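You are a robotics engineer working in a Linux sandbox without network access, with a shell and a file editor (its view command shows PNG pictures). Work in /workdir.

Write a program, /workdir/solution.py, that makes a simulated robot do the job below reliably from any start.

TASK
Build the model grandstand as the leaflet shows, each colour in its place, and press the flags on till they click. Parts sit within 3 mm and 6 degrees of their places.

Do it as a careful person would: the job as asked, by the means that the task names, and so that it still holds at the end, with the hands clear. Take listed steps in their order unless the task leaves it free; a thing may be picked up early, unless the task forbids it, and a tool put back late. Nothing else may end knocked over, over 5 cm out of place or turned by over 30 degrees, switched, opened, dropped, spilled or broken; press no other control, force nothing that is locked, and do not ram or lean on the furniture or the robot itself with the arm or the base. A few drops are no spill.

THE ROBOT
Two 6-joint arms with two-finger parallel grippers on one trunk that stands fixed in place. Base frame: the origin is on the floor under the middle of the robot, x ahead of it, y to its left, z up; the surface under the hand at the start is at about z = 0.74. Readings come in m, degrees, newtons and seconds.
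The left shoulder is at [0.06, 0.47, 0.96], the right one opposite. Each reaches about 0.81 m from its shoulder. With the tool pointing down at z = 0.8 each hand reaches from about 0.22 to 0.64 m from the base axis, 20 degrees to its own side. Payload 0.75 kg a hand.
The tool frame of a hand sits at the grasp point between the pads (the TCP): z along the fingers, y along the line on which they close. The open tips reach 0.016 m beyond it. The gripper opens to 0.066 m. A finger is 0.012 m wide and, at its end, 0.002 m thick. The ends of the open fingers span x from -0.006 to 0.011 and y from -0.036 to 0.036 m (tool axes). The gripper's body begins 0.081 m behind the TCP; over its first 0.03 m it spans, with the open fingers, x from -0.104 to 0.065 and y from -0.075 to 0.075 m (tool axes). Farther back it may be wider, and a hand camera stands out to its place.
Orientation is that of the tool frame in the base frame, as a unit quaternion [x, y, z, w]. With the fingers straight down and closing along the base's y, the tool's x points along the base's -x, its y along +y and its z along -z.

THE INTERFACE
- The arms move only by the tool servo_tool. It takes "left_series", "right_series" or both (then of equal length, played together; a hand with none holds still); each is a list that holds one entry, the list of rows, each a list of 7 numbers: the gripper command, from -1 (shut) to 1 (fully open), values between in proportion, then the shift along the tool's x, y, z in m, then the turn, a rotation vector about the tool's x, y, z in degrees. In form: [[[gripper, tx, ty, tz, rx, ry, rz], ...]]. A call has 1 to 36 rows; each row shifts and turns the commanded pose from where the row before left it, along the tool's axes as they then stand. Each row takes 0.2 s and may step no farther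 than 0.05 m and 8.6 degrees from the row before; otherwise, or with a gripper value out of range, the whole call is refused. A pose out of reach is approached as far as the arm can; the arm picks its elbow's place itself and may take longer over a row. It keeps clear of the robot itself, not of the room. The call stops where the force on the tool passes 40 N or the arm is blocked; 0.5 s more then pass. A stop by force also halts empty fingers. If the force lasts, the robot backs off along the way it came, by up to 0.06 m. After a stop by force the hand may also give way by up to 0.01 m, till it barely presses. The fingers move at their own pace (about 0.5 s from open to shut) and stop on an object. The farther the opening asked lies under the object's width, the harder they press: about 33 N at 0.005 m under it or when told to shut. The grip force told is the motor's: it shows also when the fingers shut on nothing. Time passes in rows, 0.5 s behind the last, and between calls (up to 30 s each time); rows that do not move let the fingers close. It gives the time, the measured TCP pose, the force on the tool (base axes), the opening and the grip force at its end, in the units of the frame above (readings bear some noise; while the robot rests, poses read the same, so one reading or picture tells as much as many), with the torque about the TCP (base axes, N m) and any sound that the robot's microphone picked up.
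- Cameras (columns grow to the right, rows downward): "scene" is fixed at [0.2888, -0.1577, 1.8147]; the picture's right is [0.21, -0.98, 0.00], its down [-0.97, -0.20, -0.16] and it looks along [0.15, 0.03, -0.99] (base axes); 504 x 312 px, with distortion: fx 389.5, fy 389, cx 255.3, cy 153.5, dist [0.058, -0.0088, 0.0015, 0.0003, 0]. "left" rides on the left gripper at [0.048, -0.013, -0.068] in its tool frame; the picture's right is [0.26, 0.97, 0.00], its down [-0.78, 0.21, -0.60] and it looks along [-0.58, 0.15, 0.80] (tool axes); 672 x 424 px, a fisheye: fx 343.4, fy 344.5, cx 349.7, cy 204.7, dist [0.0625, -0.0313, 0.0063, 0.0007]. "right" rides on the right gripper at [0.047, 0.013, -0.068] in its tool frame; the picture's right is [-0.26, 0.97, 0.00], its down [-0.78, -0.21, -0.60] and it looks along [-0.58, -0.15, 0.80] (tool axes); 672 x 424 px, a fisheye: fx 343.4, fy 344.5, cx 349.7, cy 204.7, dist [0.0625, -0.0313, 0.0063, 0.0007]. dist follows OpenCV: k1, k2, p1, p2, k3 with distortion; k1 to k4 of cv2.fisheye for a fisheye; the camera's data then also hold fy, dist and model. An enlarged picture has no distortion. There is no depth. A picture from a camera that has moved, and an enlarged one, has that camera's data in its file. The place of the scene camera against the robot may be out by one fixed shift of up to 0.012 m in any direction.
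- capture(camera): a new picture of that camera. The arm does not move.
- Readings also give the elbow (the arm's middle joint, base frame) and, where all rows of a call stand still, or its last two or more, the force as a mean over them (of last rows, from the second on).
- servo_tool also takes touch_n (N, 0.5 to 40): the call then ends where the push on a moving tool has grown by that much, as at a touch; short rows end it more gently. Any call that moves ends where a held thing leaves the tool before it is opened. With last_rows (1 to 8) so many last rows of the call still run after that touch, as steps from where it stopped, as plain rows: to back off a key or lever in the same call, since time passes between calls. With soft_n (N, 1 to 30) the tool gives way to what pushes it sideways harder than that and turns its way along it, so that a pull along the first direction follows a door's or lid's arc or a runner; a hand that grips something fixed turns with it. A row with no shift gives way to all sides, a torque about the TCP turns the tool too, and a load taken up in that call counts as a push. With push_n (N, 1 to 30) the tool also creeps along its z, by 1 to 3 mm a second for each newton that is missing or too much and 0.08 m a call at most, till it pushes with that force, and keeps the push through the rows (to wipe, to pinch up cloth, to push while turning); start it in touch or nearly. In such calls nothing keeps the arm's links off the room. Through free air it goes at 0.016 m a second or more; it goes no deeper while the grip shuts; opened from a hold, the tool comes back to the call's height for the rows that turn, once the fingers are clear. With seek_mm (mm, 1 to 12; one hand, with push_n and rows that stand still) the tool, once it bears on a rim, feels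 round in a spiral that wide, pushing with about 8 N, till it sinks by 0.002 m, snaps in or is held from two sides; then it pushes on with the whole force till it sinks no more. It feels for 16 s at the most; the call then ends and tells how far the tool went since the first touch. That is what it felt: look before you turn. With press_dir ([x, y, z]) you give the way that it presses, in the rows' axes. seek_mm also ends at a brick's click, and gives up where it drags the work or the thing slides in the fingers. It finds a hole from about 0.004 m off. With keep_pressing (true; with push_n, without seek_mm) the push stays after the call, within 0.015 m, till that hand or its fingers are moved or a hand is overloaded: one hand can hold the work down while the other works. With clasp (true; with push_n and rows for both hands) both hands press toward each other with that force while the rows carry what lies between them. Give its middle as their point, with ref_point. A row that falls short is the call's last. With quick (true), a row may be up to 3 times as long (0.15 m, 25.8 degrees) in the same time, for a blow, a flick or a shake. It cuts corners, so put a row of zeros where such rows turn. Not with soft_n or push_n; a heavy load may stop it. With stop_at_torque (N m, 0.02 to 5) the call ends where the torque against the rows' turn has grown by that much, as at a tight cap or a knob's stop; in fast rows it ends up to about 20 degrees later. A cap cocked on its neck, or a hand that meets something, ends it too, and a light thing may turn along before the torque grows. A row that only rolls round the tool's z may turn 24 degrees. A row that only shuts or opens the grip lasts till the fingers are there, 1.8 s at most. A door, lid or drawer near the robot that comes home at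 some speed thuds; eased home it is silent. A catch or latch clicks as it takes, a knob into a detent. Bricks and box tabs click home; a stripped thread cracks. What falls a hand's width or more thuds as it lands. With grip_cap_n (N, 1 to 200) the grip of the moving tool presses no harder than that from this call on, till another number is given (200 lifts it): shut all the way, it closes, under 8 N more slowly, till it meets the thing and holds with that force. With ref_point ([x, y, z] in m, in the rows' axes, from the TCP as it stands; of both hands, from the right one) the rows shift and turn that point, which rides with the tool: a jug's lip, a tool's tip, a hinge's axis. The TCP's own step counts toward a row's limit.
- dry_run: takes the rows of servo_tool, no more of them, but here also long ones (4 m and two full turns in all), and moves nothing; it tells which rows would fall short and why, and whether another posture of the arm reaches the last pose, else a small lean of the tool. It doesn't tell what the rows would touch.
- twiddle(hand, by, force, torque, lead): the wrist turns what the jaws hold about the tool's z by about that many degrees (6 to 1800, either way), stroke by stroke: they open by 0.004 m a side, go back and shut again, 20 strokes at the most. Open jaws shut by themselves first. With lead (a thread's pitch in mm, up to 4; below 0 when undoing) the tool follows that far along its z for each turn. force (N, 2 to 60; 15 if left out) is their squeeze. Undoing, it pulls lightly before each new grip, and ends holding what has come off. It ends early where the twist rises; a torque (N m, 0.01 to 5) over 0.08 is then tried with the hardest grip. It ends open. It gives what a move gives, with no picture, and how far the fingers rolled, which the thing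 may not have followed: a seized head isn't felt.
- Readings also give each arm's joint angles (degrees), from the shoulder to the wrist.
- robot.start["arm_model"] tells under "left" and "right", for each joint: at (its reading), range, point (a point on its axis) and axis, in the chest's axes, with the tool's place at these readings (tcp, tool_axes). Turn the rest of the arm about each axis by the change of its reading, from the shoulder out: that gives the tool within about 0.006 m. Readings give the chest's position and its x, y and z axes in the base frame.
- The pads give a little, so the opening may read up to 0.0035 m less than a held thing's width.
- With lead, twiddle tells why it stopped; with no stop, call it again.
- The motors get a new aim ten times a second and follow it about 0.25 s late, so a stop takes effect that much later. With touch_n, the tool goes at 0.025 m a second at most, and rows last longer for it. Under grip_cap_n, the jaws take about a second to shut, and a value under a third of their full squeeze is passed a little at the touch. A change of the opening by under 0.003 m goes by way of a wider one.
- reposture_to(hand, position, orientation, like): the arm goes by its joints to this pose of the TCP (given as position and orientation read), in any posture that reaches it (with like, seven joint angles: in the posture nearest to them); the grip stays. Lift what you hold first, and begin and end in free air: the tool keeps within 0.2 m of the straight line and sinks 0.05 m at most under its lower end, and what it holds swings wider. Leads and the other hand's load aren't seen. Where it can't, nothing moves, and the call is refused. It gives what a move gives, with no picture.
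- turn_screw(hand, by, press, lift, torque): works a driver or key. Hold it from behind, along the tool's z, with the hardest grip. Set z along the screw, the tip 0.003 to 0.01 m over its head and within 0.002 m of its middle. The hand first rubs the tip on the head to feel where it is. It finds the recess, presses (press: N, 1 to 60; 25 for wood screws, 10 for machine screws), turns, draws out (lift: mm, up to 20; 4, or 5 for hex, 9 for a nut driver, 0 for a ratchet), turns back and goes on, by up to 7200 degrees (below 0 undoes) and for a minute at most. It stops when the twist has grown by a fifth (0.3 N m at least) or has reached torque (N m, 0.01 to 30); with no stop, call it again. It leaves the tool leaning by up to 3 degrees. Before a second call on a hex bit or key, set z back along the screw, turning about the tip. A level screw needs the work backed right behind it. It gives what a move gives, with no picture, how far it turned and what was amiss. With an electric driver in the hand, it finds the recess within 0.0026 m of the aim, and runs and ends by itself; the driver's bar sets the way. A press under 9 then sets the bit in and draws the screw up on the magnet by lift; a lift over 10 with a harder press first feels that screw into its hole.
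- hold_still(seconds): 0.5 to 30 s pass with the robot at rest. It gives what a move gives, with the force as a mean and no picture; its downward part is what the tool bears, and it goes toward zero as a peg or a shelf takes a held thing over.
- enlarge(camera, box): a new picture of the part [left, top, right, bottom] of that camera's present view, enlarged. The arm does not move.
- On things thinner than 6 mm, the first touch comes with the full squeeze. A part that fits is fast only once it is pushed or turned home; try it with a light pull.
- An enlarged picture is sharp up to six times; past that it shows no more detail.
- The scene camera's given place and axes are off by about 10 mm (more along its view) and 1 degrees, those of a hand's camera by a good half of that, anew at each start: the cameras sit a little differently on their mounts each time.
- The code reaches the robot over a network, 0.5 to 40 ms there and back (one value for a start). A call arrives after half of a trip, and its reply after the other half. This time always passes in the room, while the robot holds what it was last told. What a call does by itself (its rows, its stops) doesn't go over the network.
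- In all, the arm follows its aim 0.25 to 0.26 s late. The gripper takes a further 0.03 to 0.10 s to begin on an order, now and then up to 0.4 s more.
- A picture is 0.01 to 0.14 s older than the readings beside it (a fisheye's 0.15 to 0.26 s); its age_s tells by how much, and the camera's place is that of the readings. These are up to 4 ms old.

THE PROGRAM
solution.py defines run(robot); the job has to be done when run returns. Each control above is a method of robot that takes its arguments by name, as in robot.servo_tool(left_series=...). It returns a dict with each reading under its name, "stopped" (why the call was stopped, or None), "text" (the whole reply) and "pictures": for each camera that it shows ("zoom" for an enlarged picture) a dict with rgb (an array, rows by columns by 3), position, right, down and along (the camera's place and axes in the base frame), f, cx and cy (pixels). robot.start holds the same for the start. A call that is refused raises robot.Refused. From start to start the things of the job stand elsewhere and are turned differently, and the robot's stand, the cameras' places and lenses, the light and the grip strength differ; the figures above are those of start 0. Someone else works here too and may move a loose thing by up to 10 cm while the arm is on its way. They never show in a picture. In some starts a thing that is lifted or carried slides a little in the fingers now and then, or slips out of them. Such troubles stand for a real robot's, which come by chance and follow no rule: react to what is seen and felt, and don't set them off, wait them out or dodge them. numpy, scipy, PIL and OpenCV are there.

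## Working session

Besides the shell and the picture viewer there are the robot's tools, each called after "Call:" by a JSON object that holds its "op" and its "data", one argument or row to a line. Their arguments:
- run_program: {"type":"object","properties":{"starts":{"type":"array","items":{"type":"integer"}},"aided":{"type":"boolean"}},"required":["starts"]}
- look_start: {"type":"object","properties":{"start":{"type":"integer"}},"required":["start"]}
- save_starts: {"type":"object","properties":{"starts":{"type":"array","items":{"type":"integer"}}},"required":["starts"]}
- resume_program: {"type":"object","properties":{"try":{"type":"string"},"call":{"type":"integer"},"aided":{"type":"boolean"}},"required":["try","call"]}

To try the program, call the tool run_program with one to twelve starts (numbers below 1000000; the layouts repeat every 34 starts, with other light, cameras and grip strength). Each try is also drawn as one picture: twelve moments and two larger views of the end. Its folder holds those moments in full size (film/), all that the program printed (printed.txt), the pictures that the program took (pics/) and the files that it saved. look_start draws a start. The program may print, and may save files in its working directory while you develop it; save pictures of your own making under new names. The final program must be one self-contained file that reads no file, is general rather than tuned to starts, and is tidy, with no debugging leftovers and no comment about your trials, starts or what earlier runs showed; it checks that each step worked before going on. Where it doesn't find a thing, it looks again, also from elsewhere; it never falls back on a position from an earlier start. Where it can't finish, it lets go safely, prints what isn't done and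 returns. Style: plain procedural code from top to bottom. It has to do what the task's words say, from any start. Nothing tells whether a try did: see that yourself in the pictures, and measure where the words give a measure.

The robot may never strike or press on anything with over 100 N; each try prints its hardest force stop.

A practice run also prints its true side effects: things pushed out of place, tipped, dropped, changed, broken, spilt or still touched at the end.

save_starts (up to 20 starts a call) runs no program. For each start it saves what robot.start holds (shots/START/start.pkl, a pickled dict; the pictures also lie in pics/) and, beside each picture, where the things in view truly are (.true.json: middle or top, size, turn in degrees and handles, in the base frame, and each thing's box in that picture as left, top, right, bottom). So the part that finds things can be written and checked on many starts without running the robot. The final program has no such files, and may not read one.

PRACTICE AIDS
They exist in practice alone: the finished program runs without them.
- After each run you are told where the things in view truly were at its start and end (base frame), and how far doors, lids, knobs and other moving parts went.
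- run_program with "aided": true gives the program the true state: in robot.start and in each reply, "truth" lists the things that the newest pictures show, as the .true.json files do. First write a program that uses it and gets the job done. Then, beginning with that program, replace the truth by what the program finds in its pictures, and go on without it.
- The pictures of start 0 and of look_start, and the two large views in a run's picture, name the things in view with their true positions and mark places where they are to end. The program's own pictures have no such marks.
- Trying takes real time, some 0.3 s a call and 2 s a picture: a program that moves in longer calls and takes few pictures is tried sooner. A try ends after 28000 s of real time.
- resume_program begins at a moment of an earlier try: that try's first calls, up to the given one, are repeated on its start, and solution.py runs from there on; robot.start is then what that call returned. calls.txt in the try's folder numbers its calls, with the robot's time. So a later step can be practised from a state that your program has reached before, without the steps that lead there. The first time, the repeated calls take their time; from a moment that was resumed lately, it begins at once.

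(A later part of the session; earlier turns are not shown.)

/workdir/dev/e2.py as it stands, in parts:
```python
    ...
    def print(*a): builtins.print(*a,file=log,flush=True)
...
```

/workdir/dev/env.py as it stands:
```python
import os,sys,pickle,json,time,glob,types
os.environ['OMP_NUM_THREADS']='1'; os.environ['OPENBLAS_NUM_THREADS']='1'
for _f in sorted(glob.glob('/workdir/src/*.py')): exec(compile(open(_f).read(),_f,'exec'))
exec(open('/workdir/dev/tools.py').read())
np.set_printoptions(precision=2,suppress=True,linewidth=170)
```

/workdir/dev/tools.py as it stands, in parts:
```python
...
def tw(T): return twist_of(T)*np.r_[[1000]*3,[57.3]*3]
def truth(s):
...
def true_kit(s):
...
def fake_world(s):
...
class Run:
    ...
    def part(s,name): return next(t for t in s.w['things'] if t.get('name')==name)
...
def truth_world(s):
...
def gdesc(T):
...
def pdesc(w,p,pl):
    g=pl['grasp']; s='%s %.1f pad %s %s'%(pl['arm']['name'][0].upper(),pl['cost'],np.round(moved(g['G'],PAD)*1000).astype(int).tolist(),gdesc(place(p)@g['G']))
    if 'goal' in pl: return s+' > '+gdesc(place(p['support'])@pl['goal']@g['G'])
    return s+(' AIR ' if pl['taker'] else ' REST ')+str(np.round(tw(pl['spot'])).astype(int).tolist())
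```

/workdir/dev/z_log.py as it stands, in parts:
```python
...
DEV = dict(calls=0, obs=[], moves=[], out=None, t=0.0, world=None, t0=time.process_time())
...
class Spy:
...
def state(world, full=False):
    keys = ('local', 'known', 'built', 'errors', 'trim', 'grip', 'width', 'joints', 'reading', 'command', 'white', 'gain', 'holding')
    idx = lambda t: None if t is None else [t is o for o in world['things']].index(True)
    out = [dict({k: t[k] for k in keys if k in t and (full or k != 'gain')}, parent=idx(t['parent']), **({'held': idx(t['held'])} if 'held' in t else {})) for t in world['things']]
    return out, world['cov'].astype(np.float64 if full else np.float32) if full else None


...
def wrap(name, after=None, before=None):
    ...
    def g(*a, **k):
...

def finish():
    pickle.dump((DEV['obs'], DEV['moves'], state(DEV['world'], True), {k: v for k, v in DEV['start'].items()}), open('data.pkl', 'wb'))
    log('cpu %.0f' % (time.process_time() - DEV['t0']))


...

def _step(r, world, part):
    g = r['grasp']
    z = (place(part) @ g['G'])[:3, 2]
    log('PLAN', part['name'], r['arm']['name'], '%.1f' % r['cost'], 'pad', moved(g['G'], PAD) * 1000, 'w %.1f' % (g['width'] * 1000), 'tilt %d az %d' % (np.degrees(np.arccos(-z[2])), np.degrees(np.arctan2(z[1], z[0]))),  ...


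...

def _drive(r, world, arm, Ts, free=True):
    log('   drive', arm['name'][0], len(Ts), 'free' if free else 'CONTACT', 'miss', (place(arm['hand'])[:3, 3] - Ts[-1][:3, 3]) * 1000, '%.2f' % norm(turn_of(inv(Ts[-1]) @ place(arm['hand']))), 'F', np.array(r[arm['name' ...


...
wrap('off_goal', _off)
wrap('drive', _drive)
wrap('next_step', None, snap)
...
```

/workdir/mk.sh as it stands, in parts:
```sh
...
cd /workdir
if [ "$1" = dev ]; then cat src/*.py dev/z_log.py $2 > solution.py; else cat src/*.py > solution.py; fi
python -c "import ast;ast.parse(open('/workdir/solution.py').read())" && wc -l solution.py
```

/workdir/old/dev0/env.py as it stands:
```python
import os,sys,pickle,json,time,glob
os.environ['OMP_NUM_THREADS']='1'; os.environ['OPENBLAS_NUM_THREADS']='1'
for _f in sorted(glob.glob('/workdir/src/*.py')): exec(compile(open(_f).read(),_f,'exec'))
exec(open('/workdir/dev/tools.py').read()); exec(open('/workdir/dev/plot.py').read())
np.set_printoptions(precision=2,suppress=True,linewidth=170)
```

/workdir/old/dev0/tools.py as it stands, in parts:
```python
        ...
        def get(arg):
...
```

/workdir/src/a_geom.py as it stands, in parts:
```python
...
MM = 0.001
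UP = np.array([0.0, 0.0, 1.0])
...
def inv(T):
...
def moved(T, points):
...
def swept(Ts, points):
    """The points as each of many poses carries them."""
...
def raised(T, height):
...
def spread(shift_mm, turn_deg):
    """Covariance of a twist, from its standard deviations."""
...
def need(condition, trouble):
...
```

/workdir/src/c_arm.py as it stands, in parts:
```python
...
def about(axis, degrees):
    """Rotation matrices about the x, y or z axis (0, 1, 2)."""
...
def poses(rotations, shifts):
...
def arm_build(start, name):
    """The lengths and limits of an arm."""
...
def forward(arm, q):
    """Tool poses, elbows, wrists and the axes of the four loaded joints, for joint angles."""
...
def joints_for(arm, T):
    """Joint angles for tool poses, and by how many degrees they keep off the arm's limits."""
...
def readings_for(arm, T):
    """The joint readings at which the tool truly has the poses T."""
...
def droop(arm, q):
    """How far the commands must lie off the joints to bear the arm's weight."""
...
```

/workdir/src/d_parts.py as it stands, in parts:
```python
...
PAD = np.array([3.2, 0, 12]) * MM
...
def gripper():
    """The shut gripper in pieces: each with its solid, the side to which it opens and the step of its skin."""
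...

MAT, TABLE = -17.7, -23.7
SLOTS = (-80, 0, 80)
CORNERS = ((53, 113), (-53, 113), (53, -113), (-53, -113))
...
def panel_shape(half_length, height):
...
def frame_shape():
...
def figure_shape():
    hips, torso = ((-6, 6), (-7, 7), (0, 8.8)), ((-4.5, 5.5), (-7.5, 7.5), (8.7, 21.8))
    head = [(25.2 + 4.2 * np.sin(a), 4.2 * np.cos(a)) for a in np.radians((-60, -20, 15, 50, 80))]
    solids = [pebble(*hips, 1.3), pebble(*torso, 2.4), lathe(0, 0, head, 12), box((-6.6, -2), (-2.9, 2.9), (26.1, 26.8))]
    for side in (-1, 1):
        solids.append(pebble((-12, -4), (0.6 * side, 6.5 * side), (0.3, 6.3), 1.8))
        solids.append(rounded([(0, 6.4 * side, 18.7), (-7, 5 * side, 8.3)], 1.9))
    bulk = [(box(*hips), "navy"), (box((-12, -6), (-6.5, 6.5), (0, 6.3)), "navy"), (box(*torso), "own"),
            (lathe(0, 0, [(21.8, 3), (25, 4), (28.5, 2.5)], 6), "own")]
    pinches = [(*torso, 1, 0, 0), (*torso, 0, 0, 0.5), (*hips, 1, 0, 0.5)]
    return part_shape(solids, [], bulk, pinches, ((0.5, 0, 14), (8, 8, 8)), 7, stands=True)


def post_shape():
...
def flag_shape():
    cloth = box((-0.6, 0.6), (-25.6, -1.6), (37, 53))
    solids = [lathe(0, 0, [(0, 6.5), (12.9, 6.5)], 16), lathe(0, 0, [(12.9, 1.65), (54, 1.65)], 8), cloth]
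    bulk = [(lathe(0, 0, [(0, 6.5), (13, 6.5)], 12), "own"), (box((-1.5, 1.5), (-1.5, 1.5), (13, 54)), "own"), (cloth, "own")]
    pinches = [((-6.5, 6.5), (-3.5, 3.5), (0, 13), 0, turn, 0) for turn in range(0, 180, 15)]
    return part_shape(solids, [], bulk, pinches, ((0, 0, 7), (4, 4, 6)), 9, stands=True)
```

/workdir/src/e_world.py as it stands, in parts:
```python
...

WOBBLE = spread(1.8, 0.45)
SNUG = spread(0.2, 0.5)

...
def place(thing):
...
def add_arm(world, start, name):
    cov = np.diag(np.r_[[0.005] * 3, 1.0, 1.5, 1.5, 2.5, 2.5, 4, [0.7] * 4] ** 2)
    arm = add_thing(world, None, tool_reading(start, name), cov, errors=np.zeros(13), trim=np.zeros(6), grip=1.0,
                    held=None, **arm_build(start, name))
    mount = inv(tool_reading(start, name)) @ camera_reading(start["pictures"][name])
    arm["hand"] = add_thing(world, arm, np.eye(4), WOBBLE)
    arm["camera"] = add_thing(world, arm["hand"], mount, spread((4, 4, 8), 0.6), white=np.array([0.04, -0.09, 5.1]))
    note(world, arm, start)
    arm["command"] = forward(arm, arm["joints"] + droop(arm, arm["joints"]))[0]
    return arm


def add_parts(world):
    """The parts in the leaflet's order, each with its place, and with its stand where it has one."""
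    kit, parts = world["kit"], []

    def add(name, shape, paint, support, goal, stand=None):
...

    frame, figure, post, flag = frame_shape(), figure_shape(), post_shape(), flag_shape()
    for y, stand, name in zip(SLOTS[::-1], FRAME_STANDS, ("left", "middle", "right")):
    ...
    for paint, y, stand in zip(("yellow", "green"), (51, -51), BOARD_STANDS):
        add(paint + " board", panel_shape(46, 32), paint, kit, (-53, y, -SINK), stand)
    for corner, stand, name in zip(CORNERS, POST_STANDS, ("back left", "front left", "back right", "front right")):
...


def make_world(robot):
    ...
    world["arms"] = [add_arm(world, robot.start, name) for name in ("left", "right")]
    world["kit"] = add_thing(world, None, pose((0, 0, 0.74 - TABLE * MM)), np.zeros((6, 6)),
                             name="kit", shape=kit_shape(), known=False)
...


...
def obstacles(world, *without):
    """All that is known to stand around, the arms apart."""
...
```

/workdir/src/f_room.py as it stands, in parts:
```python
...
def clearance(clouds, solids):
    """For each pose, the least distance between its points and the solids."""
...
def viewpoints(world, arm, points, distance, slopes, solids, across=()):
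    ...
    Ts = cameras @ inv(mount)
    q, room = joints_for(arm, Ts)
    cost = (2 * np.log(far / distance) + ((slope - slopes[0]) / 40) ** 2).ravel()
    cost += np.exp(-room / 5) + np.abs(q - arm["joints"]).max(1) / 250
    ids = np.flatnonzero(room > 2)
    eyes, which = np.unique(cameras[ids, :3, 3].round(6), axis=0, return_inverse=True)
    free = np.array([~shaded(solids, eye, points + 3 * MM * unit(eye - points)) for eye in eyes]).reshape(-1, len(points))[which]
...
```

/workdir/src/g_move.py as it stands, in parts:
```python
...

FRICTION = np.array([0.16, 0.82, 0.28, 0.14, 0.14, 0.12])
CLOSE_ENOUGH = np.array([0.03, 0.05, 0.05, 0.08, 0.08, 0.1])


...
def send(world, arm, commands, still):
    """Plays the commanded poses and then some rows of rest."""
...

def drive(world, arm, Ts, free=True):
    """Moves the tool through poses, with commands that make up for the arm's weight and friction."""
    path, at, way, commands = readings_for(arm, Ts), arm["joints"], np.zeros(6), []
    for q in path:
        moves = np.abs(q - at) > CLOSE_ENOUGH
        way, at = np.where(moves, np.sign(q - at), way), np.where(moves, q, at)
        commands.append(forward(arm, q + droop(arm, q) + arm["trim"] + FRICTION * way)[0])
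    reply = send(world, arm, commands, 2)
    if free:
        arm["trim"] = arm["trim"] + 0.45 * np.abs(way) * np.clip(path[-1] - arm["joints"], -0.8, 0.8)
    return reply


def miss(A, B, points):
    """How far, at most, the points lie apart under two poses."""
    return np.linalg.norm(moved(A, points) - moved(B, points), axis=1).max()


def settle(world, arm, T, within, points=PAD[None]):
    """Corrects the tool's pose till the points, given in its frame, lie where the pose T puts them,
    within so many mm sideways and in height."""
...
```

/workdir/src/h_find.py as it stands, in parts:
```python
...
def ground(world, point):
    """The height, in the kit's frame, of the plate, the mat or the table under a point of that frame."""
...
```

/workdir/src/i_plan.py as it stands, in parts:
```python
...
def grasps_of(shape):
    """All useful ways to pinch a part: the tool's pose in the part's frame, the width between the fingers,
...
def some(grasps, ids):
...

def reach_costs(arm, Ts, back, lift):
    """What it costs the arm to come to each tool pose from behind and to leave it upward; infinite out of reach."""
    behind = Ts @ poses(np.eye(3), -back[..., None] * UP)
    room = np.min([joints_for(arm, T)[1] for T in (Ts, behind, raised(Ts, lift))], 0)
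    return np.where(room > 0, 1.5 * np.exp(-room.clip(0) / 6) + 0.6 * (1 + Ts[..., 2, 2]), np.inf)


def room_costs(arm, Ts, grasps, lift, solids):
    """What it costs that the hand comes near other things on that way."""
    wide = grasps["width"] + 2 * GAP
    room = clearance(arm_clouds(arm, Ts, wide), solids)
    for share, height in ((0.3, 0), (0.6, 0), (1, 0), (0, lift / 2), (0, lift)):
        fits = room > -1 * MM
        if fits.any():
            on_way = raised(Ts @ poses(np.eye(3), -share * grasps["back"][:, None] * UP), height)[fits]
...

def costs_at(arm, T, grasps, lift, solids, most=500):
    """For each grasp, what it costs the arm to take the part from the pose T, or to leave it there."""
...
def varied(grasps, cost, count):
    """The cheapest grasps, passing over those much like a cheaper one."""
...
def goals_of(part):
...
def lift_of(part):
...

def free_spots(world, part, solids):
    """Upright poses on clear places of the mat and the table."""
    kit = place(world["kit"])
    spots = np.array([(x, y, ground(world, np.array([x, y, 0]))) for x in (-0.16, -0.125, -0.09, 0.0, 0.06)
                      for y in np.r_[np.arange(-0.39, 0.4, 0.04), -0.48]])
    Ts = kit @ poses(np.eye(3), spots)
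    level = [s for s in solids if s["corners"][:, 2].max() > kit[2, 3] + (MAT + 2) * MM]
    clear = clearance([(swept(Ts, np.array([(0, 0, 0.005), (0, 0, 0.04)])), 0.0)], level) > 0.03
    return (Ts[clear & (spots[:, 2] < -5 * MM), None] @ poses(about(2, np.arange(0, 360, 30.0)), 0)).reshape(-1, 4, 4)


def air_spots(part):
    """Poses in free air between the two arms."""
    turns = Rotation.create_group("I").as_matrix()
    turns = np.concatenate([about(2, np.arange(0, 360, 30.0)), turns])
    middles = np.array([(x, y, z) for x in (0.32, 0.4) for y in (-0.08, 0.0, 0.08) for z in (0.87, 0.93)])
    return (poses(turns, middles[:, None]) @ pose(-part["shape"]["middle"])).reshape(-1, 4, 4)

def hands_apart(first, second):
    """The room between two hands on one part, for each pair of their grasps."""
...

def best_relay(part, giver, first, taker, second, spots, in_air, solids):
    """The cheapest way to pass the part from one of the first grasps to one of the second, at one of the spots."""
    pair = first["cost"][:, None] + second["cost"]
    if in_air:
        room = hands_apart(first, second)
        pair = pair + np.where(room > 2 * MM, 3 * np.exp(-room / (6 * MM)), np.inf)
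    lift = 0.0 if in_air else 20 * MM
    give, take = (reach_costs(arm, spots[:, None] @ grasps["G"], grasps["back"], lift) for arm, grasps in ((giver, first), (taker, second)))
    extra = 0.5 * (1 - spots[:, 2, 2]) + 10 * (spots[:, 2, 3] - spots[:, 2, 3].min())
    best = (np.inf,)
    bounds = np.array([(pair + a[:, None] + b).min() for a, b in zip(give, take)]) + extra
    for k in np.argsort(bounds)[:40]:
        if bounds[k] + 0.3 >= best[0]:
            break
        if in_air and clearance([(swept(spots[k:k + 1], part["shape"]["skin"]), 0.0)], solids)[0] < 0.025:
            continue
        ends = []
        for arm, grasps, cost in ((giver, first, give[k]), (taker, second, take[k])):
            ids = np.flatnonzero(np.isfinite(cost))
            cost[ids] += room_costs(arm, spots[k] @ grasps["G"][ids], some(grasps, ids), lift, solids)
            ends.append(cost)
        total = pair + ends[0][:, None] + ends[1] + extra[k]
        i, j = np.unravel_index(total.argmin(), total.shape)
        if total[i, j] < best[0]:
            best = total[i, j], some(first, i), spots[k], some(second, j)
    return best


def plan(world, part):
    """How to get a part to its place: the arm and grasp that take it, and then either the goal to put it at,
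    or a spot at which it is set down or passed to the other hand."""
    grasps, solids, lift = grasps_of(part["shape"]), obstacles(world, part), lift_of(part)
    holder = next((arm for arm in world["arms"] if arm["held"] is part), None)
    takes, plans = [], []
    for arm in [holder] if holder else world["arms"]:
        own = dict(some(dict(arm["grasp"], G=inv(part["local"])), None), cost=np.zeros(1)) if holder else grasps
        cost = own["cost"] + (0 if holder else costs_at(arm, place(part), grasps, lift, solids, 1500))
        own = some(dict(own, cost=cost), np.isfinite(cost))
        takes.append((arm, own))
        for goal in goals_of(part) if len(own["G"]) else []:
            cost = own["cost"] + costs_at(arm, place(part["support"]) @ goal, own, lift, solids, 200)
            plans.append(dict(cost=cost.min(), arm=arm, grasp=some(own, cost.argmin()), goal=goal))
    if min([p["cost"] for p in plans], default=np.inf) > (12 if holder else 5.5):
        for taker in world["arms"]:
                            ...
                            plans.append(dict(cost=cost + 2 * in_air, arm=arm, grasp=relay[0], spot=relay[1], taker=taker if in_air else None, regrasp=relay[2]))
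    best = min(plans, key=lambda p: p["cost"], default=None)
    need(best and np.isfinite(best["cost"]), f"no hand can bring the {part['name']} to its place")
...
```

```bash
cd /workdir && python - <<'E'
p='src/i_plan.py'; s=open(p).read()
s=s.replace('''    room = np.min([joints_for(arm, T)[1] for T in (Ts, behind, raised(Ts, lift))], 0)
    return np.where(room > 0, 1.5 * np.exp(-room.clip(0) / 6) + 0.6 * (1 + Ts[..., 2, 2]), np.inf)
''','''    q, room = joints_for(arm, Ts)
    room = np.min([room] + [joints_for(arm, T)[1] for T in (behind, raised(Ts, lift))], 0)
    stretch = 2 * np.exp((14 + arm["bend"] - q[..., 2]).clip(None, 0) / 14)
    return np.where(room > 0, 1.2 * np.exp(-room.clip(0) / 6) + stretch + 0.6 * (1 + Ts[..., 2, 2]), np.inf)
''')
a=s.index("def free_spots"); b=s.index("def air_spots")
s=s[:a]+'''def free_spots(world, part, solids):
    """Upright poses on clear places of the mat and the table."""
    kit = place(world["kit"])
    spots = np.array([(x, y, ground(world, np.array([x, y, 0]))) for x in (-0.16, -0.125, -0.09, 0.0, 0.06)
                      for y in np.r_[np.arange(-0.39, 0.4, 0.04), -0.48]])
    Ts = kit @ poses(about(2, np.arange(0, 360, 30.0)), spots[spots[:, 2] < -5 * MM, None]).reshape(-1, 4, 4)
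    standing = [s for s in solids if s["corners"][:, 2].max() > kit[2, 3] + (MAT + 2) * MM]
    return Ts[clearance([(swept(Ts, part["shape"]["skin"]), 0.0)], standing) > 0.018]


def vacant_places(world, part):
    """The places on the base plate that wait for parts of the same shape."""
    return np.array([place(world["kit"]) @ goal for other in world["parts"] for goal in goals_of(other)
                     if other["shape"] is part["shape"] and other is not part and not other["built"]]).reshape(-1, 4, 4)


'''+s[b:]
s=s.replace('''    lift = 0.0 if in_air else 20 * MM
''','''    lift = 0.0 if in_air else lift_of(part)
''')
s=s.replace('''    extra = 0.5 * (1 - spots[:, 2, 2]) + 10 * (spots[:, 2, 3] - spots[:, 2, 3].min())
''','''    extra = 0.5 * (1 - spots[:, 2, 2]) + 10 * (spots[:, 2, 3] - spots[:, 2, 3].min(initial=9))
''')
a=s.index("    if min([p[\"cost\"] for p in plans]"); b=s.index("    best = min(plans")
s=s[:a]+'''    if min([p["cost"] for p in plans], default=np.inf) > (12 if holder else 7):
        rests = free_spots(world, part, solids) if part["shape"]["stands"] else vacant_places(world, part)
        for taker in world["arms"]:
            cost = grasps["cost"] + np.min([costs_at(taker, place(part["support"]) @ goal, grasps, lift, solids, 300) for goal in goals_of(part)], 0)
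            second = some(dict(grasps, cost=cost), varied(grasps, cost, 60))
            for arm, own in takes:
                first = some(own, varied(own, own["cost"], 40))
                for in_air, spots in [(False, rests)] + [(True, air_spots(part))] * (arm is not taker):
                    if len(first["G"]) and len(second["G"]) and len(spots):
                        cost, *relay = best_relay(part, arm, first, taker, second, spots, in_air, solids)
                        if relay:
                            plans.append(dict(cost=cost + 1 + in_air, arm=arm, grasp=relay[0], spot=relay[1],
                                              taker=taker if in_air else None, regrasp=relay[2]))
'''+s[b:]
open(p,'w').write(s)
p='src/e_world.py'; s=open(p).read()
s=s.replace('''    frame, figure, post, flag = frame_shape(), figure_shape(), post_shape(), flag_shape()''','''    frame, figure, board, post, flag = frame_shape(), figure_shape(), panel_shape(46, 32), post_shape(), flag_shape()''')
s=s.replace('''add(paint + " board", panel_shape(46, 32), paint''','''add(paint + " board", board, paint''')
open(p,'w').write(s)
E
cat > /tmp/a.py <<'E'
exec(open('/workdir/dev/env.py').read())
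W0=fake_world(0)
for p in W0['parts']: grasps_of(p['shape'])
for s in map(int,sys.argv[1:]):
    w=truth_world(s); t0=time.time(); out=[]
    for p,p0 in zip(w['parts'],W0['parts']): p['shape']=p0['shape']
    for p in w['parts']:
        if p['known']:
            t=time.time()
            try:
                pl=plan(w,p)
                if pl['cost']>5 or 'goal' not in pl or os.environ.get('ALL'): out.append('  %-17s'%p['name']+pdesc(w,p,pl)+' %.0fs'%(time.time()-t))
            except RuntimeError as e: out.append('  %-17s FAIL '%p['name']+str(np.round(tw(p['local']))))
        p.update(parent=p['support'],local=p['goal'],known=True,built=True)
    print('start',s,true_kit(s)[:2,3],'%.0fs'%(time.time()-t0)); print('\n'.join(out),flush=True)
E
(ALL=1 python /tmp/a.py 14 > /tmp/o1 2>&1 &  python /tmp/a.py 0 1 > /tmp/o2 2>&1; wait); cat /tmp/o1 /tmp/o2
```

```text
start 14 [ 0.52 -0.02] 19s
  left frame       R 7.4 pad [26, 0, 40] tilt 29 az 0 REST [520, -25, 752, 0, 0, 0] 1s
  middle frame     R 3.7 pad [21, 0, 50] tilt 29 az 0 > tilt 29 az 0 0s
  right frame      R 3.2 pad [18, 0, 57] tilt 15 az 0 > tilt 15 az 0 0s
  red row          L 4.3 pad [0, 14, 8] tilt 30 az -87 > tilt 30 az -90 0s
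  white row        L 7.2 pad [0, 29, 9] tilt 30 az -90 > tilt 30 az -90 3s
  blue row         L 8.2 pad [0, 29, 9] tilt 45 az -90 > tilt 45 az -90 3s
  yellow figure    R 2.6 pad [0, 0, 17] tilt 15 az 21 > tilt 15 az 0 0s
  green figure     R 3.2 pad [-2, 0, 15] tilt 45 az -155 > tilt 45 az 0 0s
  orange figure     FAIL [ 143. -383.  -24.   -0.   -0. -146.]
  wall             R 2.6 pad [0, -32, 96] tilt 44 az 90 > tilt 44 az 90 0s
  yellow board     R 5.1 pad [0, -38, 29] tilt 14 az 90 > tilt 14 az 90 1s
  green board      R 2.7 pad [0, -15, 29] tilt 0 az -90 > tilt 0 az -90 1s
  back left post   R 4.7 pad [0, 0, 98] tilt 45 az -90 REST [467, 88, 752, 0, 0, 180] 2s
  front left post  R 2.6 pad [0, 0, 108] tilt 44 az 90 > tilt 44 az 90 0s
  back right post  R 1.5 pad [0, 0, 98] tilt 30 az 90 > tilt 30 az 90 1s
  front right post R 0.5 pad [0, 0, 85] tilt 15 az 0 > tilt 15 az 0 1s
  roof             L 1.8 pad [0, 0, 18] tilt 45 az -90 > tilt 45 az -90 0s
  left flag        R 7.6 pad [0, 0, 10] tilt 0 az -87 REST [360, -55, 746, 0, 0, 30] 3s
  right flag       R 4.4 pad [0, 0, 10] tilt 29 az 64 > tilt 30 az 105 0s
start 0 [ 0.52 -0.08] 20s
  left frame       R 3.6 pad [13, 0, 30] tilt 15 az 0 REST [520, -155, 752, 0, 0, 0] 1s
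  red row          L 7.4 pad [0, 29, 8] tilt 30 az -90 AIR [320, 0, 860, 0, 0, 0] 1s
  white row        L 8.7 pad [0, 0, 8] tilt 0 az -90 REST [360, 55, 746, 0, 0, -30] 3s
  blue row         L 9.3 pad [0, 0, 8] tilt 0 az -90 REST [360, 55, 746, 0, 0, -60] 3s
  back left post   R 4.3 pad [0, 0, 98] tilt 45 az -90 REST [467, 38, 752, 0, 0, 180] 2s
  roof             L 5.0 pad [0, 32, 18] tilt 45 az -90 > tilt 45 az -90 0s
  left flag        R 7.7 pad [0, 0, 10] tilt 0 az -38 REST [360, -65, 746, 0, 0, 0] 3s
start 1 [ 0.42 -0.08] 11s
  white row        L 6.0 pad [0, 14, 9] tilt 30 az -90 > tilt 30 az -90 0s
  blue row         L 6.2 pad [0, 14, 9] tilt 30 az -90 > tilt 30 az -90 0s
  right flag        FAIL [ 159. -407.  -15.  -25.   95.   32.]
```

```bash
cd /workdir && cat > /tmp/c.py <<'E'
exec(open('/workdir/dev/env.py').read())
for s in range(20):
    w=truth_world(s)
    print(s,np.round(true_kit(s)[:2,3]*1000).astype(int).tolist(),' | '.join('%d,%d%s y%d'%(*np.round(p['local'][:2,3]*1000),'L' if p['local'][2,2]<0.5 else '',np.degrees(np.arctan2(p['local'][1,0],p['local'][0,0]))) if p['known'] else '?' for p in [w['parts'][k] for k in (6,7,8,17,18,3,4,5,16)]))
E
python /tmp/c.py
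```

```text
0 [520, -75] -129,20 y-176 | -44,-467 y151 | -56,-175 y-83 | -120,-189 y-110 | -195,-167 y45 | -104,280 y0 | -158,280 y0 | -50,280 y0 | 58,280 y0
1 [420, -75] 28,-515 y159 | -140,41 y-139 | -135,76 y-176 | -152,-487 y84 | 159,-407L y169 | -104,280 y0 | -158,280 y0 | -50,280 y0 | 58,280 y0
2 [470, -25] -94,-90 y-177 | -92,21 y-78 | 186,-232 y75 | ? | ? | -104,280 y0 | -170,178 y-165 | -50,280 y0 | 58,280 y0
3 [470, -75] 6,-490 y-93 | -119,-153 y-112 | -185,-329 y61 | ? | ? | -120,305 y175 | -202,327 y179 | -50,280 y0 | 58,280 y0
4 [470, -125] -202,-345L y-172 | -170,48 y133 | ? | -154,-6 y154 | -143,-275 y117 | -105,340 y7 | -197,219 y174 | -46,246 y178 | 58,280 y0
5 [470, -75] -58,-236 y143 | -187,64 y-130 | -187,-14 y116 | -61,-443L y-97 | -22,-523 y120 | -103,185 y-177 | -158,280 y0 | -50,280 y0 | 58,280 y0
6 [520, -125] -173,-168 y-42 | -21,-521 y128 | -112,-100 y-13 | ? | ? | -104,280 y0 | -158,280 y0 | -51,323 y178 | 58,280 y0
7 [470, -25] 73,-331 y87 | -191,-29 y133 | -202,-232 y8 | -188,-424 y-176 | -124,-441 y-34 | -104,280 y0 | -169,321 y5 | -50,280 y0 | 58,280 y0
8 [470, -25] -183,-439 y84 | -124,-313 y-28 | -32,-469 y100 | ? | ? | -104,280 y0 | -186,167 y13 | -50,280 y0 | 58,280 y0
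9 [470, -75] -6,-486 y26 | -180,-419 y80 | -145,-347 y103 | ? | ? | -104,280 y0 | -170,183 y-178 | -50,280 y0 | 58,280 y0
10 [470, -25] -156,-441L y-108 | 10,-488 y154 | -175,-45 y-89 | -119,-383 y167 | ? | -104,280 y0 | -167,197 y169 | -50,280 y0 | 58,280 y0
11 [470, -75] 178,-342L y-178 | -122,-419 y-12 | -184,89 y108 | ? | ? | -116,349 y1 | -158,280 y0 | -50,280 y0 | 58,280 y0
12 [470, -75] -54,-470 y-178 | -121,49 y83 | -192,-94 y40 | ? | ? | -106,353 y-175 | -158,280 y0 | -48,314 y4 | 58,280 y0
13 [520, -75] -189,-259 y123 | -114,-115 y18 | 169,-323L y-154 | ? | ? | -104,280 y0 | -173,20 y1 | -50,280 y0 | 58,280 y0
14 [520, -25] -210,-213 y21 | -181,-495 y-155 | 143,-383 y-146 | -183,-375 y79 | -113,-110 y-39 | -103,247 y3 | -158,280 y0 | -50,280 y0 | 58,280 y0
15 [470, -25] -182,-490 y-74 | -216,-60 y141 | ? | -110,-182 y-49 | -204,-325 y-135 | -104,280 y0 | -177,110 y0 | -32,262 y179 | 133,308 y-82
16 [470, -25] 165,-224 y-63 | 20,-521 y-74 | -181,-292 y-21 | ? | ? | -139,65 y3 | -158,325 y13 | -50,280 y0 | 58,280 y0
17 [470, -25] -146,17 y-146 | -116,-135 y124 | -39,-464 y76 | ? | ? | -134,169 y169 | -202,242 y-3 | -46,349 y-179 | 58,280 y0
18 [470, -25] -124,-153 y73 | -91,-497 y133 | -186,46 y25 | ? | ? | -104,280 y0 | -162,302 y171 | -56,334 y-179 | 58,280 y0
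19 [470, -25] -155,-82 y175 | -178,-332 y-144 | -94,21 y142 | ? | ? | -104,280 y0 | -196,356 y-8 | -50,280 y0 | 58,280 y0
```

```bash
cd /workdir && cat > /tmp/d.py <<'E'
exec(open('/workdir/dev/env.py').read())
W0=fake_world(0)
ks=eval(sys.argv[1])
for k in ks: grasps_of(W0['parts'][k]['shape'])
for s in map(int,sys.argv[2:]):
    w=truth_world(s); t0=time.time(); out=[]
    for p,p0 in zip(w['parts'],W0['parts']): p['shape']=p0['shape']
    for k,p in enumerate(w['parts']):
        if p['known'] and k in ks:
            t=time.time()
            try:
                pl=plan(w,p)
                out.append('%s %s%.1f%s'%(p['name'][:7],pl['arm']['name'][0].upper(),pl['cost'],'' if 'goal' in pl else ' AIR' if pl['taker'] else ' REST'))
            except RuntimeError as e: out.append('%s FAIL'%p['name'][:7])
        p.update(parent=p['support'],local=p['goal'],known=True,built=True)
    print(s,' | '.join(out),flush=True)
E
(python /tmp/d.py '(3,4,5,6,7,8,16,17,18)' 0 2 4 6 8 10 12 14 16 18 > /tmp/o1 2>&1 &  python /tmp/d.py '(3,4,5,6,7,8,16,17,18)' 1 3 5 7 9 11 13 15 17 19 > /tmp/o2 2>&1; wait); cat /tmp/o1 /tmp/o2 | sort -n
```

```text
0 red row L7.4 AIR | white r L8.7 REST | blue ro L9.3 REST | yellow  R2.0 | green f R3.6 | orange  R3.8 | roof L5.0 | left fl R7.7 REST | right f R3.0
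1 red row L3.7 | white r L6.0 | blue ro L6.2 | yellow  R2.4 | green f R2.3 | orange  R1.7 | roof L1.0 | left fl R3.4 | right f FAIL
2 red row L3.5 | white r L5.7 | blue ro L6.2 | yellow  R1.7 | green f L2.2 | orange  R4.2 | roof L1.1
3 red row L4.2 | white r FAIL | blue ro L7.7 | yellow  R3.5 | green f R2.1 | orange  R2.2 | roof L1.5
4 red row L6.8 REST | white r FAIL | blue ro L7.7 REST | yellow  FAIL | green f R1.8 | roof L4.6 | left fl R7.1 REST | right f R2.7
5 red row L5.5 | white r L7.0 | blue ro L7.7 | yellow  FAIL | green f L2.4 | orange  R1.7 | roof L1.5 | left fl R12.4 AIR | right f R3.3
6 red row L7.0 REST | white r R7.2 | blue ro L8.6 REST | yellow  R1.6 | green f R4.2 | orange  R1.7 | roof L3.1 REST
7 red row L3.5 | white r L6.0 | blue ro L6.2 | yellow  R6.0 REST | green f R2.1 | orange  R3.2 | roof L1.1 | left fl R4.5 | right f R3.2
8 red row L3.5 | white r L6.1 | blue ro L6.2 | yellow  R1.9 | green f R2.5 | orange  R2.3 | roof L1.1
9 red row L4.3 | white r L7.4 | blue ro L7.6 | yellow  R1.6 | green f R1.9 | orange  R1.7 | roof L1.5
10 red row L3.5 | white r L5.7 | blue ro L6.2 | yellow  FAIL | green f R4.3 REST | orange  R2.1 | roof L1.1 | left fl R4.2
11 red row L4.6 | white r L7.0 | blue ro L7.7 | yellow  R19.8 AIR | green f R3.7 | orange  R1.7 | roof L1.5
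12 red row L4.2 | white r L7.0 | blue ro L7.7 | yellow  R2.4 | green f R1.9 | orange  R2.3 | roof L1.5
13 red row L7.4 AIR | white r R4.8 | blue ro L9.3 REST | yellow  R1.6 | green f R2.8 | orange  FAIL | roof L5.0
14 red row L4.3 | white r L7.2 | blue ro L8.2 | yellow  R2.6 | green f R3.2 | orange  FAIL | roof L1.8 | left fl R7.6 REST | right f R4.4
15 red row L3.5 | white r R4.9 | blue ro L6.5 | yellow  R1.8 | green f R2.3 | roof L1.1 | left fl R7.7 REST | right f R3.7
16 red row R3.1 | white r L6.0 | blue ro L6.2 | yellow  R4.1 | green f R4.1 REST | orange  R2.4 | roof L1.1
17 red row L3.5 | white r FAIL | blue ro L6.2 | yellow  R1.9 | green f R3.9 REST | orange  R2.2 | roof L1.1
18 red row L3.5 | white r L5.7 | blue ro L6.2 | yellow  R1.8 | green f R3.9 REST | orange  R2.5 | roof L1.1
19 red row L3.5 | white r FAIL | blue ro L6.2 | yellow  R1.7 | green f R6.7 | orange  R3.1 | roof L1.1
```

```bash
cd /workdir && python - <<'E'
exec(open('/workdir/dev/env.py').read())
seen=set()
for s in (0,4,10,13,11):
  for t in truth(s):
    if t['name'] not in seen or t.get('tilt',0)>30:
        seen.add(t['name']); print(s,{k:v for k,v in t.items() if k!='box'})
w=fake_world(0); print(w['arms'][0]['limits'],w['arms'][0]['bend'])
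E
cat > /tmp/b.py <<'E'
exec(open('/workdir/dev/env.py').read())
import collections
s,k=int(sys.argv[1]),int(sys.argv[2])
w=truth_world(s); part=w['parts'][k]
for p in w['parts'][:k]: p.update(parent=p['support'],local=p['goal'],known=True,built=True)
grasps, solids, lift = grasps_of(part["shape"]), obstacles(w, part), lift_of(part)
print(len(grasps['G']))
for arm in w['arms']:
  for nm,T in (('pick',place(part)),('goal',place(part['support'])@part['goal'])):
    r=reach_costs(arm,T@grasps['G'],grasps['back'],lift); c=costs_at(arm,T,grasps,lift,solids,15000)
    ids=np.flatnonzero(np.isfinite(c)); tot=c+grasps['cost']
    print(arm['name'],nm,np.isfinite(r).sum(),len(ids),['%s %s g%.1f r%.1f c%.1f'%(np.round(moved(grasps['G'][i],PAD)*1000).astype(int).tolist(),gdesc(T@grasps['G'][i]),grasps['cost'][i],r[i],c[i]-r[i]) for i in varied(grasps,tot,4)])
print(len(free_spots(w,part,solids)))
E
python /tmp/b.py 19 4;  python /tmp/b.py 0 5
```

```text
0 {'name': 'stepped frame', 'centre': [0.595, -0.255, 0.78], 'size': [0.006, 0.078, 0.069], 'yaw': -90.0, 'tilt': 0, 'foot_top_z': [0.746, 0.815]}
0 {'name': 'seat row', 'centre': [0.416, 0.205, 0.755], 'size': [0.2, 0.024, 0.019], 'yaw': -90.0, 'tilt': 0, 'foot_top_z': [0.746, 0.765]}
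0 {'name': 'spectator figure', 'centre': [0.394, -0.055, 0.76], 'size': [0.015, 0.018, 0.028], 'yaw': 94.0, 'tilt': 0, 'foot_top_z': [0.746, 0.774]}
0 {'name': 'wall panel', 'centre': [0.5, -0.365, 0.796], 'size': [0.194, 0.004, 0.1], 'yaw': -90.0, 'tilt': 0, 'foot_top_z': [0.746, 0.846]}
0 {'name': 'advert board', 'centre': [0.438, -0.43, 0.762], 'size': [0.092, 0.004, 0.032], 'yaw': -90.0, 'tilt': 0, 'foot_top_z': [0.746, 0.778]}
0 {'name': 'roof post', 'centre': [0.565, -0.42, 0.806], 'size': [0.01, 0.01, 0.121], 'yaw': -90.0, 'tilt': 0, 'foot_top_z': [0.746, 0.867]}
4 {'name': 'spectator figure', 'centre': [0.254, -0.472, 0.749], 'size': [0.015, 0.018, 0.028], 'yaw': 98.0, 'tilt': 92, 'foot_top_z': [0.739, 0.758]}
4 {'name': 'grandstand roof', 'centre': [0.528, 0.155, 0.759], 'size': [0.248, 0.126, 0.026], 'yaw': -90.0, 'tilt': 0, 'foot_top_z': [0.746, 0.772]}
10 {'name': 'spectator figure', 'centre': [0.31, -0.48, 0.749], 'size': [0.015, 0.018, 0.028], 'yaw': 162.0, 'tilt': 92, 'foot_top_z': [0.739, 0.758]}
13 {'name': 'spectator figure', 'centre': [0.676, -0.404, 0.747], 'size': [0.015, 0.018, 0.028], 'yaw': 116.0, 'tilt': 90, 'foot_top_z': [0.74, 0.755]}
11 {'name': 'spectator figure', 'centre': [0.634, -0.417, 0.747], 'size': [0.015, 0.018, 0.028], 'yaw': 92.0, 'tilt': 90, 'foot_top_z': [0.74, 0.755]}
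[[-175.  175.]
 [-104.   70.]
 [   2.  178.]
 [-175.  175.]
 [-105.  126.]
 [-175.  175.]] 11.220406638559155
1316
left pick 603 0 []
left goal 206 94 ['[0, 14, 9] tilt 30 az -90 g1.8 r0.4 c2.5', '[0, 14, 9] tilt 30 az -90 g1.8 r0.4 c2.6', '[0, 29, 9] tilt 14 az -90 g2.2 r0.8 c1.8', '[0, 29, 9] tilt 14 az -90 g2.2 r1.0 c1.8']
right pick 0 0 []
right goal 283 145 ['[0, -14, 9] tilt 14 az 90 g1.7 r0.3 c1.8', '[0, -14, 9] tilt 14 az 90 g1.7 r0.4 c1.8', '[0, -29, 8] tilt 0 az -90 g1.1 r0.9 c2.1', '[0, -29, 8] tilt 0 az -90 g1.1 r1.2 c2.1']
94
1316
left pick 522 364 ['[0, 0, 8] tilt 0 az -90 g0.4 r0.1 c1.0', '[0, 0, 8] tilt 0 az -90 g0.4 r0.1 c1.0', '[0, 0, 8] tilt 14 az -90 g0.4 r0.0 c1.5', '[0, 0, 8] tilt 14 az -90 g0.4 r0.1 c1.5']
left goal 12 2 ['[0, 43, 9] tilt 59 az -90 g3.3 r2.0 c2.9', '[0, 43, 9] tilt 59 az -90 g3.3 r2.0 c3.1']
right pick 0 0 []
right goal 244 64 ['[0, -14, 9] tilt 14 az 90 g1.7 r1.1 c1.8', '[0, 0, 9] tilt 30 az 90 g1.6 r0.5 c2.5', '[0, 0, 9] tilt 30 az 90 g1.6 r0.6 c2.6', '[0, -14, 9] tilt 14 az 90 g1.7 r1.3 c1.8']
184
```

```bash
cd /workdir && python - <<'E'
exec(open('/workdir/dev/env.py').read())
for s in range(20):
  for t in truth(s):
    if ('row' in t['name'] or 'fig' in t['name'] or 'd roof' in t['name']) and (t['tilt']>0 or abs(t['foot_top_z'][0]-0.746)>0.0005 and 'fig' not in t['name']): print(s,t['name'],np.round((t['centre']-true_kit(s)[:3,3])*1000),t['yaw'],t['tilt'],t['foot_top_z'])
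E
ls runs | tr '\n' ' '
```

```text
3 seat row [-202.  327.  -11.] 89.0 21 [0.74, 0.767]
4 spectator figure [-216. -347.  -15.] 98.0 92 [0.739, 0.758]
4 seat row [-197.  219.   -9.] 84.0 16 [0.74, 0.771]
7 spectator figure [-205. -232.   -7.] -82.0 23 [0.74, 0.774]
10 spectator figure [-160. -455.  -15.] 162.0 92 [0.739, 0.758]
11 spectator figure [ 164. -342.  -17.] 92.0 90 [0.74, 0.755]
13 spectator figure [ 156. -329.  -17.] 116.0 90 [0.74, 0.755]
14 spectator figure [ 145. -381.   -7.] 124.0 21 [0.74, 0.775]
17 seat row [-202.  242.  -10.] -93.0 15 [0.74, 0.768]
002_start1 003_start1 004_start1 005_start1 006_start1 007_start0 007_start11 007_start15 007_start4 008_start1 009_start1 009_start12 009_start5 010_start1 011_start1 011_start12 011_start5 012_start1 013_start1 014_start0 015_start0 015_start1 015_start10 015_start14 015_start15 015_start4 015_start5 015_start7 016_start1 016_start3 017_start1 017_start2 017_start3 017_start6 018_start3 019_start3 020_start1 020_start3 
```

```bash
cd /workdir && python - <<'E'
p='src/i_plan.py'; s=open(p).read()
a=s.index("def reach_costs"); b=s.index("def room_costs")
s=s[:a]+'''def reach_costs(arm, Ts, back, lift):
    """What it costs the arm to come to each tool pose from behind and to leave it upward; infinite out of reach."""
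    body = np.concatenate([piece["corners"] for piece, side, _ in gripper() if not side])
    cost = np.full(Ts.shape[:-2], np.inf)
    above = (Ts[..., 2, :3] @ body.T).min(-1) + Ts[..., 2, 3] > TABLE_TOP + 5 * MM
    Ts, back = Ts[above], np.broadcast_to(back, above.shape)[above]
    q, room = joints_for(arm, Ts)
    room = np.min([room] + [joints_for(arm, T)[1] for T in (Ts @ poses(np.eye(3), -back[:, None] * UP), raised(Ts, lift))], 0)
    stretch = 2 * np.exp((14 + arm["bend"] - q[:, 2]).clip(None, 0) / 14)
    cost[above] = np.where(room > 0, 1.2 * np.exp(-room.clip(0) / 6) + stretch + 0.6 * (1 + Ts[:, 2, 2]), np.inf)
    return cost


'''+s[b:]
a=s.index("def free_spots"); b=s.index("def vacant_places")
s=s[:a]+'''def free_spots(world, part, solids):
    """Poses in which the part can rest on clear places of the mat."""
    kit, shape = place(world["kit"]), part["shape"]
    spots = np.array([(x, y, MAT * MM) for x in (-0.16, -0.12, -0.03, 0.06) for y in np.arange(-0.38, 0.4, 0.054)])
    rests = [rest for rest in shape["rests"] if shape["stands"] or rest[2, 2] < 0.9]
    Ts = (kit @ poses(about(2, np.arange(0, 360, 30.0)), spots[:, None]).reshape(-1, 1, 4, 4) @ rests).reshape(-1, 4, 4)
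    standing = [s for s in solids if s["corners"][:, 2].max() > kit[2, 3] + (MAT + 2) * MM]
    return Ts[clearance([(swept(Ts, shape["skin"]), 0.0)], standing) > 0.018]


'''+s[b:]
a=s.index("def best_relay")
s=s[:a]+'''def best_relay(part, giver, first, taker, second, spots, in_air, solids):
    """The cheapest way to pass the part from one of the first grasps to one of the second, at one of the spots."""
    first, second = (some(grasps, varied(grasps, grasps["cost"], 60 if in_air else 120)) for grasps in (first, second))
    if not (len(first["G"]) and len(second["G"]) and len(spots)):
        return dict(cost=np.inf)
    pair = first["cost"][:, None] + second["cost"]
    if in_air:
        room = hands_apart(first, second)
        pair = pair + 1.5 + np.where(room > 2 * MM, 3 * np.exp(-room / (6 * MM)), np.inf)
    lift = 0.0 if in_air else lift_of(part)
    give, take = (reach_costs(arm, spots[:, None] @ grasps["G"], grasps["back"], lift) for arm, grasps in ((giver, first), (taker, second)))
    extra = 1.5 + (1 - spots[:, 2, 2]) * (0.3 if in_air else 1)
    best = dict(cost=np.inf)
    bounds = np.array([(pair + a[:, None] + b).min() for a, b in zip(give, take)]) + extra
    for k in np.argsort(bounds)[:60]:
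        if bounds[k] + 0.8 >= best["cost"]:
            break
        if in_air and clearance([(swept(spots[k:k + 1], part["shape"]["skin"]), 0.0)], solids)[0] < 0.025:
            continue
        for arm, grasps, cost in ((giver, first, give[k]), (taker, second, take[k])):
            ids = np.flatnonzero(np.isfinite(cost))
            cost[ids] += room_costs(arm, spots[k] @ grasps["G"][ids], some(grasps, ids), lift, solids)
        total = pair + give[k][:, None] + take[k] + extra[k]
        i, j = np.unravel_index(total.argmin(), total.shape)
        if total[i, j] < best["cost"]:
            best = dict(cost=total[i, j], arm=giver, grasp=some(first, i), spot=spots[k], taker=taker, regrasp=some(second, j))
    return best


def relays(world, part, takes, costs_on, solids):
    """Plans that change the grip: the part is rested, parked in a vacant place or handed over, and then taken
    with a grasp that has the given costs from there on."""
    places = dict(rest=free_spots(world, part, solids), park=vacant_places(world, part), hand=air_spots(part))
    return [dict(best_relay(part, arm, own, taker, dict(grasps_of(part["shape"]), cost=cost), spots, kind == "hand", solids), kind=kind)
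            for taker, cost in zip(world["arms"], costs_on) for arm, own in takes for kind, spots in places.items()
            if kind != "hand" or arm is not taker]


def plan(world, part, good_enough):
    """How to get a part on toward its place: the arm and the grasp that take it, and the spot to bring it to.
    Unless it can go straight there at a cost that is good enough, changes of grip are weighed too."""
    grasps, solids, lift = grasps_of(part["shape"]), obstacles(world, part), lift_of(part)
    goals = [place(part["support"]) @ goal for goal in goals_of(part)]
    holder = next((arm for arm in world["arms"] if arm["held"] is part), None)
    takes, plans = [], [dict(cost=np.inf)]
    for arm in [holder] if holder else world["arms"]:
        own = dict(some(dict(arm["grasp"], G=inv(part["local"])), None), cost=np.zeros(1)) if holder else grasps
        cost = own["cost"] + (0 if holder else costs_at(arm, place(part), grasps, lift, solids, 1500))
        own = some(dict(own, cost=cost), np.isfinite(cost))
        takes.append((arm, own))
        for goal in goals if len(own["G"]) else []:
            cost = own["cost"] + costs_at(arm, goal, own, lift, solids, 200)
            plans.append(dict(cost=cost.min(), arm=arm, grasp=some(own, cost.argmin()), spot=goal, kind="build"))
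    if min(p["cost"] for p in plans) > good_enough:
        placing = [np.min([costs_at(arm, goal, grasps, lift, solids, 400) for goal in goals], 0) for arm in world["arms"]]
        plans += relays(world, part, takes, grasps["cost"] + placing, solids)
    if min(p["cost"] for p in plans) > 20 and part["shape"]["stands"]:
        righting = np.where(grasps["G"][:, 2, 2] < -0.6, 12 + grasps["cost"], np.inf)
        plans += relays(world, part, takes, [righting] * 2, solids)
    best = min(plans, key=lambda p: p["cost"])
    need(np.isfinite(best["cost"]), f"no hand can bring the {part['name']} to its place")
    return best
'''
open(p,'w').write(s)

p='src/d_parts.py'; s=open(p).read()
s=s.replace("MAT, TABLE = -17.7, -23.7\n","TABLE_TOP = 0.74\nMAT, TABLE = -17.7, -23.7\n")
s=s.replace("[((-6.5, 6.5), (-3.5, 3.5), (0, 13), 0, turn, 0)","[((-6.5, 6.5), (-5, 5), (0, 13), 0, turn, 0)")
s=s.replace("""(*hips, 1, 0, 0.5)]
""","""(*hips, 1, 0, 0.5)]
    pinches += [((-4, 4), (-8.2, 8.2), torso[2], 1, turn, 3 + abs(turn) / 20) for turn in (-45, -30, -15, 15, 30, 45)]
""")
open(p,'w').write(s)
for p in ('src/e_world.py','src/h_find.py'):
    s=open(p).read().replace("0.74 - TABLE","TABLE_TOP - TABLE"); open(p,'w').write(s)

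p='src/g_move.py'; s=open(p).read()
a=s.index("def drive"); b=s.index("def miss")
s=s[:a]+'''def drive(world, arm, Ts, free=True):
    """Moves the tool through poses, with commands that make up for the arm's weight and friction.
    A move through free air also corrects each joint's trim and friction, by a Kalman filter of its own."""
    path, at, way, commands = readings_for(arm, Ts), arm["joints"], np.zeros(6), []
    arm["lag doubt"] += np.diag([0.003, 0.0007]) ** 2 * min(np.abs(path[-1] - at).max(), 40) ** 2
    for q in path:
        moves = np.abs(q - at) > CLOSE_ENOUGH
        way, at = np.where(moves, np.sign(q - at), way), np.where(moves, q, at)
        commands.append(forward(arm, q + droop(arm, q) + arm["lag"][:, 0] + arm["lag"][:, 1] * way)[0])
    reply = send(world, arm, commands, 2)
    if free:
        h = np.c_[np.abs(way), way]
        Ph = np.einsum("jab,jb->ja", arm["lag doubt"], h)
        gain = Ph / (np.sum(Ph * h, 1) + JITTER ** 2)[:, None]
        arm["lag"] = arm["lag"] + gain * np.clip(path[-1] - arm["joints"], -0.6, 0.6)[:, None]
        arm["lag doubt"] = arm["lag doubt"] - gain[:, :, None] * Ph[:, None]
    return reply


'''+s[b:]
s=s.replace('''FRICTION = np.array([0.16, 0.82, 0.28, 0.14, 0.14, 0.12])
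''','''JITTER = np.array([0.07, 0.15, 0.2, 0.12, 0.15, 0.12])
''')
open(p,'w').write(s)
p='src/e_world.py'; s=open(p).read()
s=s.replace('''errors=np.zeros(13), trim=np.zeros(6), grip=1.0,
                    held=None, **arm_build(start, name))
''','''errors=np.zeros(13), grip=1.0, held=None,
                    **arm_build(start, name))
    arm["lag"], arm["lag doubt"] = np.c_[np.zeros(6), FRICTION], np.array([np.diag([0.1, 0.2 * f]) ** 2 for f in FRICTION])
''')
s=s.replace("WOBBLE = spread(1.8, 0.45)\n","FRICTION = np.array([0.16, 0.82, 0.28, 0.14, 0.14, 0.12])\nWOBBLE = spread(1.8, 0.45)\n")
open(p,'w').write(s)

p='dev/z_log.py'; s=open(p).read()
s=s.replace("'trim', ","'lag', 'lag doubt', ")
s=s.replace("def _step(r, world, part):","def _step(r, world, part, good):").replace("'goal' if 'goal' in r else ('AIR' if r['taker'] else 'REST', tw(r['spot']))","r['kind'], '' if r['kind'] == 'build' else np.round(tw(r['spot']))")
s=s.replace("def _drive(r, world, arm, Ts, free=True):\n","def _drive(r, world, arm, Ts, free=True):\n    DEV.setdefault('drives', []).append(dict(call=DEV['calls'], arm=arm['name'], q0=DEV['q0'], path=readings_for(arm, Ts), cmd=joints_for(arm, arm['command'])[0], q=arm['joints'], lag=DEV['lag0'], free=free, held=arm['held'] and arm['held']['name'], F=r[arm['name'] + '_ft_force'], M=r[arm['name'] + '_ft_torque']))\n")
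s=s.replace("wrap('drive', _drive)","wrap('drive', _drive, lambda world, arm, *a, **k: DEV.update(q0=arm['joints'], lag0=arm['lag']))")
s=s.replace("def finish():\n","def finish():\n    pickle.dump(DEV.get('drives'), open('drives.pkl', 'wb'))\n")
s=s.replace("out = [dict({k: t[k] for","out = [dict({k: (t[k].copy() if k == 'lag doubt' else t[k]) for")
open(p,'w').write(s)
p='dev/tools.py'; s=open(p).read()
s=s.replace("if 'goal' in pl: return s+' > '+gdesc(place(p['support'])@pl['goal']@g['G'])","if pl['kind']=='build': return s+' > '+gdesc(pl['spot']@g['G'])").replace("(' AIR ' if pl['taker'] else ' REST ')","' '+pl['kind']+' '+pl['taker']['name'][0]+' '")
open(p,'w').write(s)
E
cat dev/x1.py; ./mk.sh dev dev/x1.py
```

```text
def experiment(robot):
    DEV['full']=True
    world=make_world(robot)
    get_bearings(world)
    log('kit',tw(place(world['kit'])),[a['errors']*np.r_[[1000]*3,[1]*10] for a in world['arms']],[a['trim'] for a in world['arms']])
    survey(world,world['parts'])
    print('missing',[p['name'] for p in world['parts'] if not p['known']],DEV['calls'])
1929 solution.py
```

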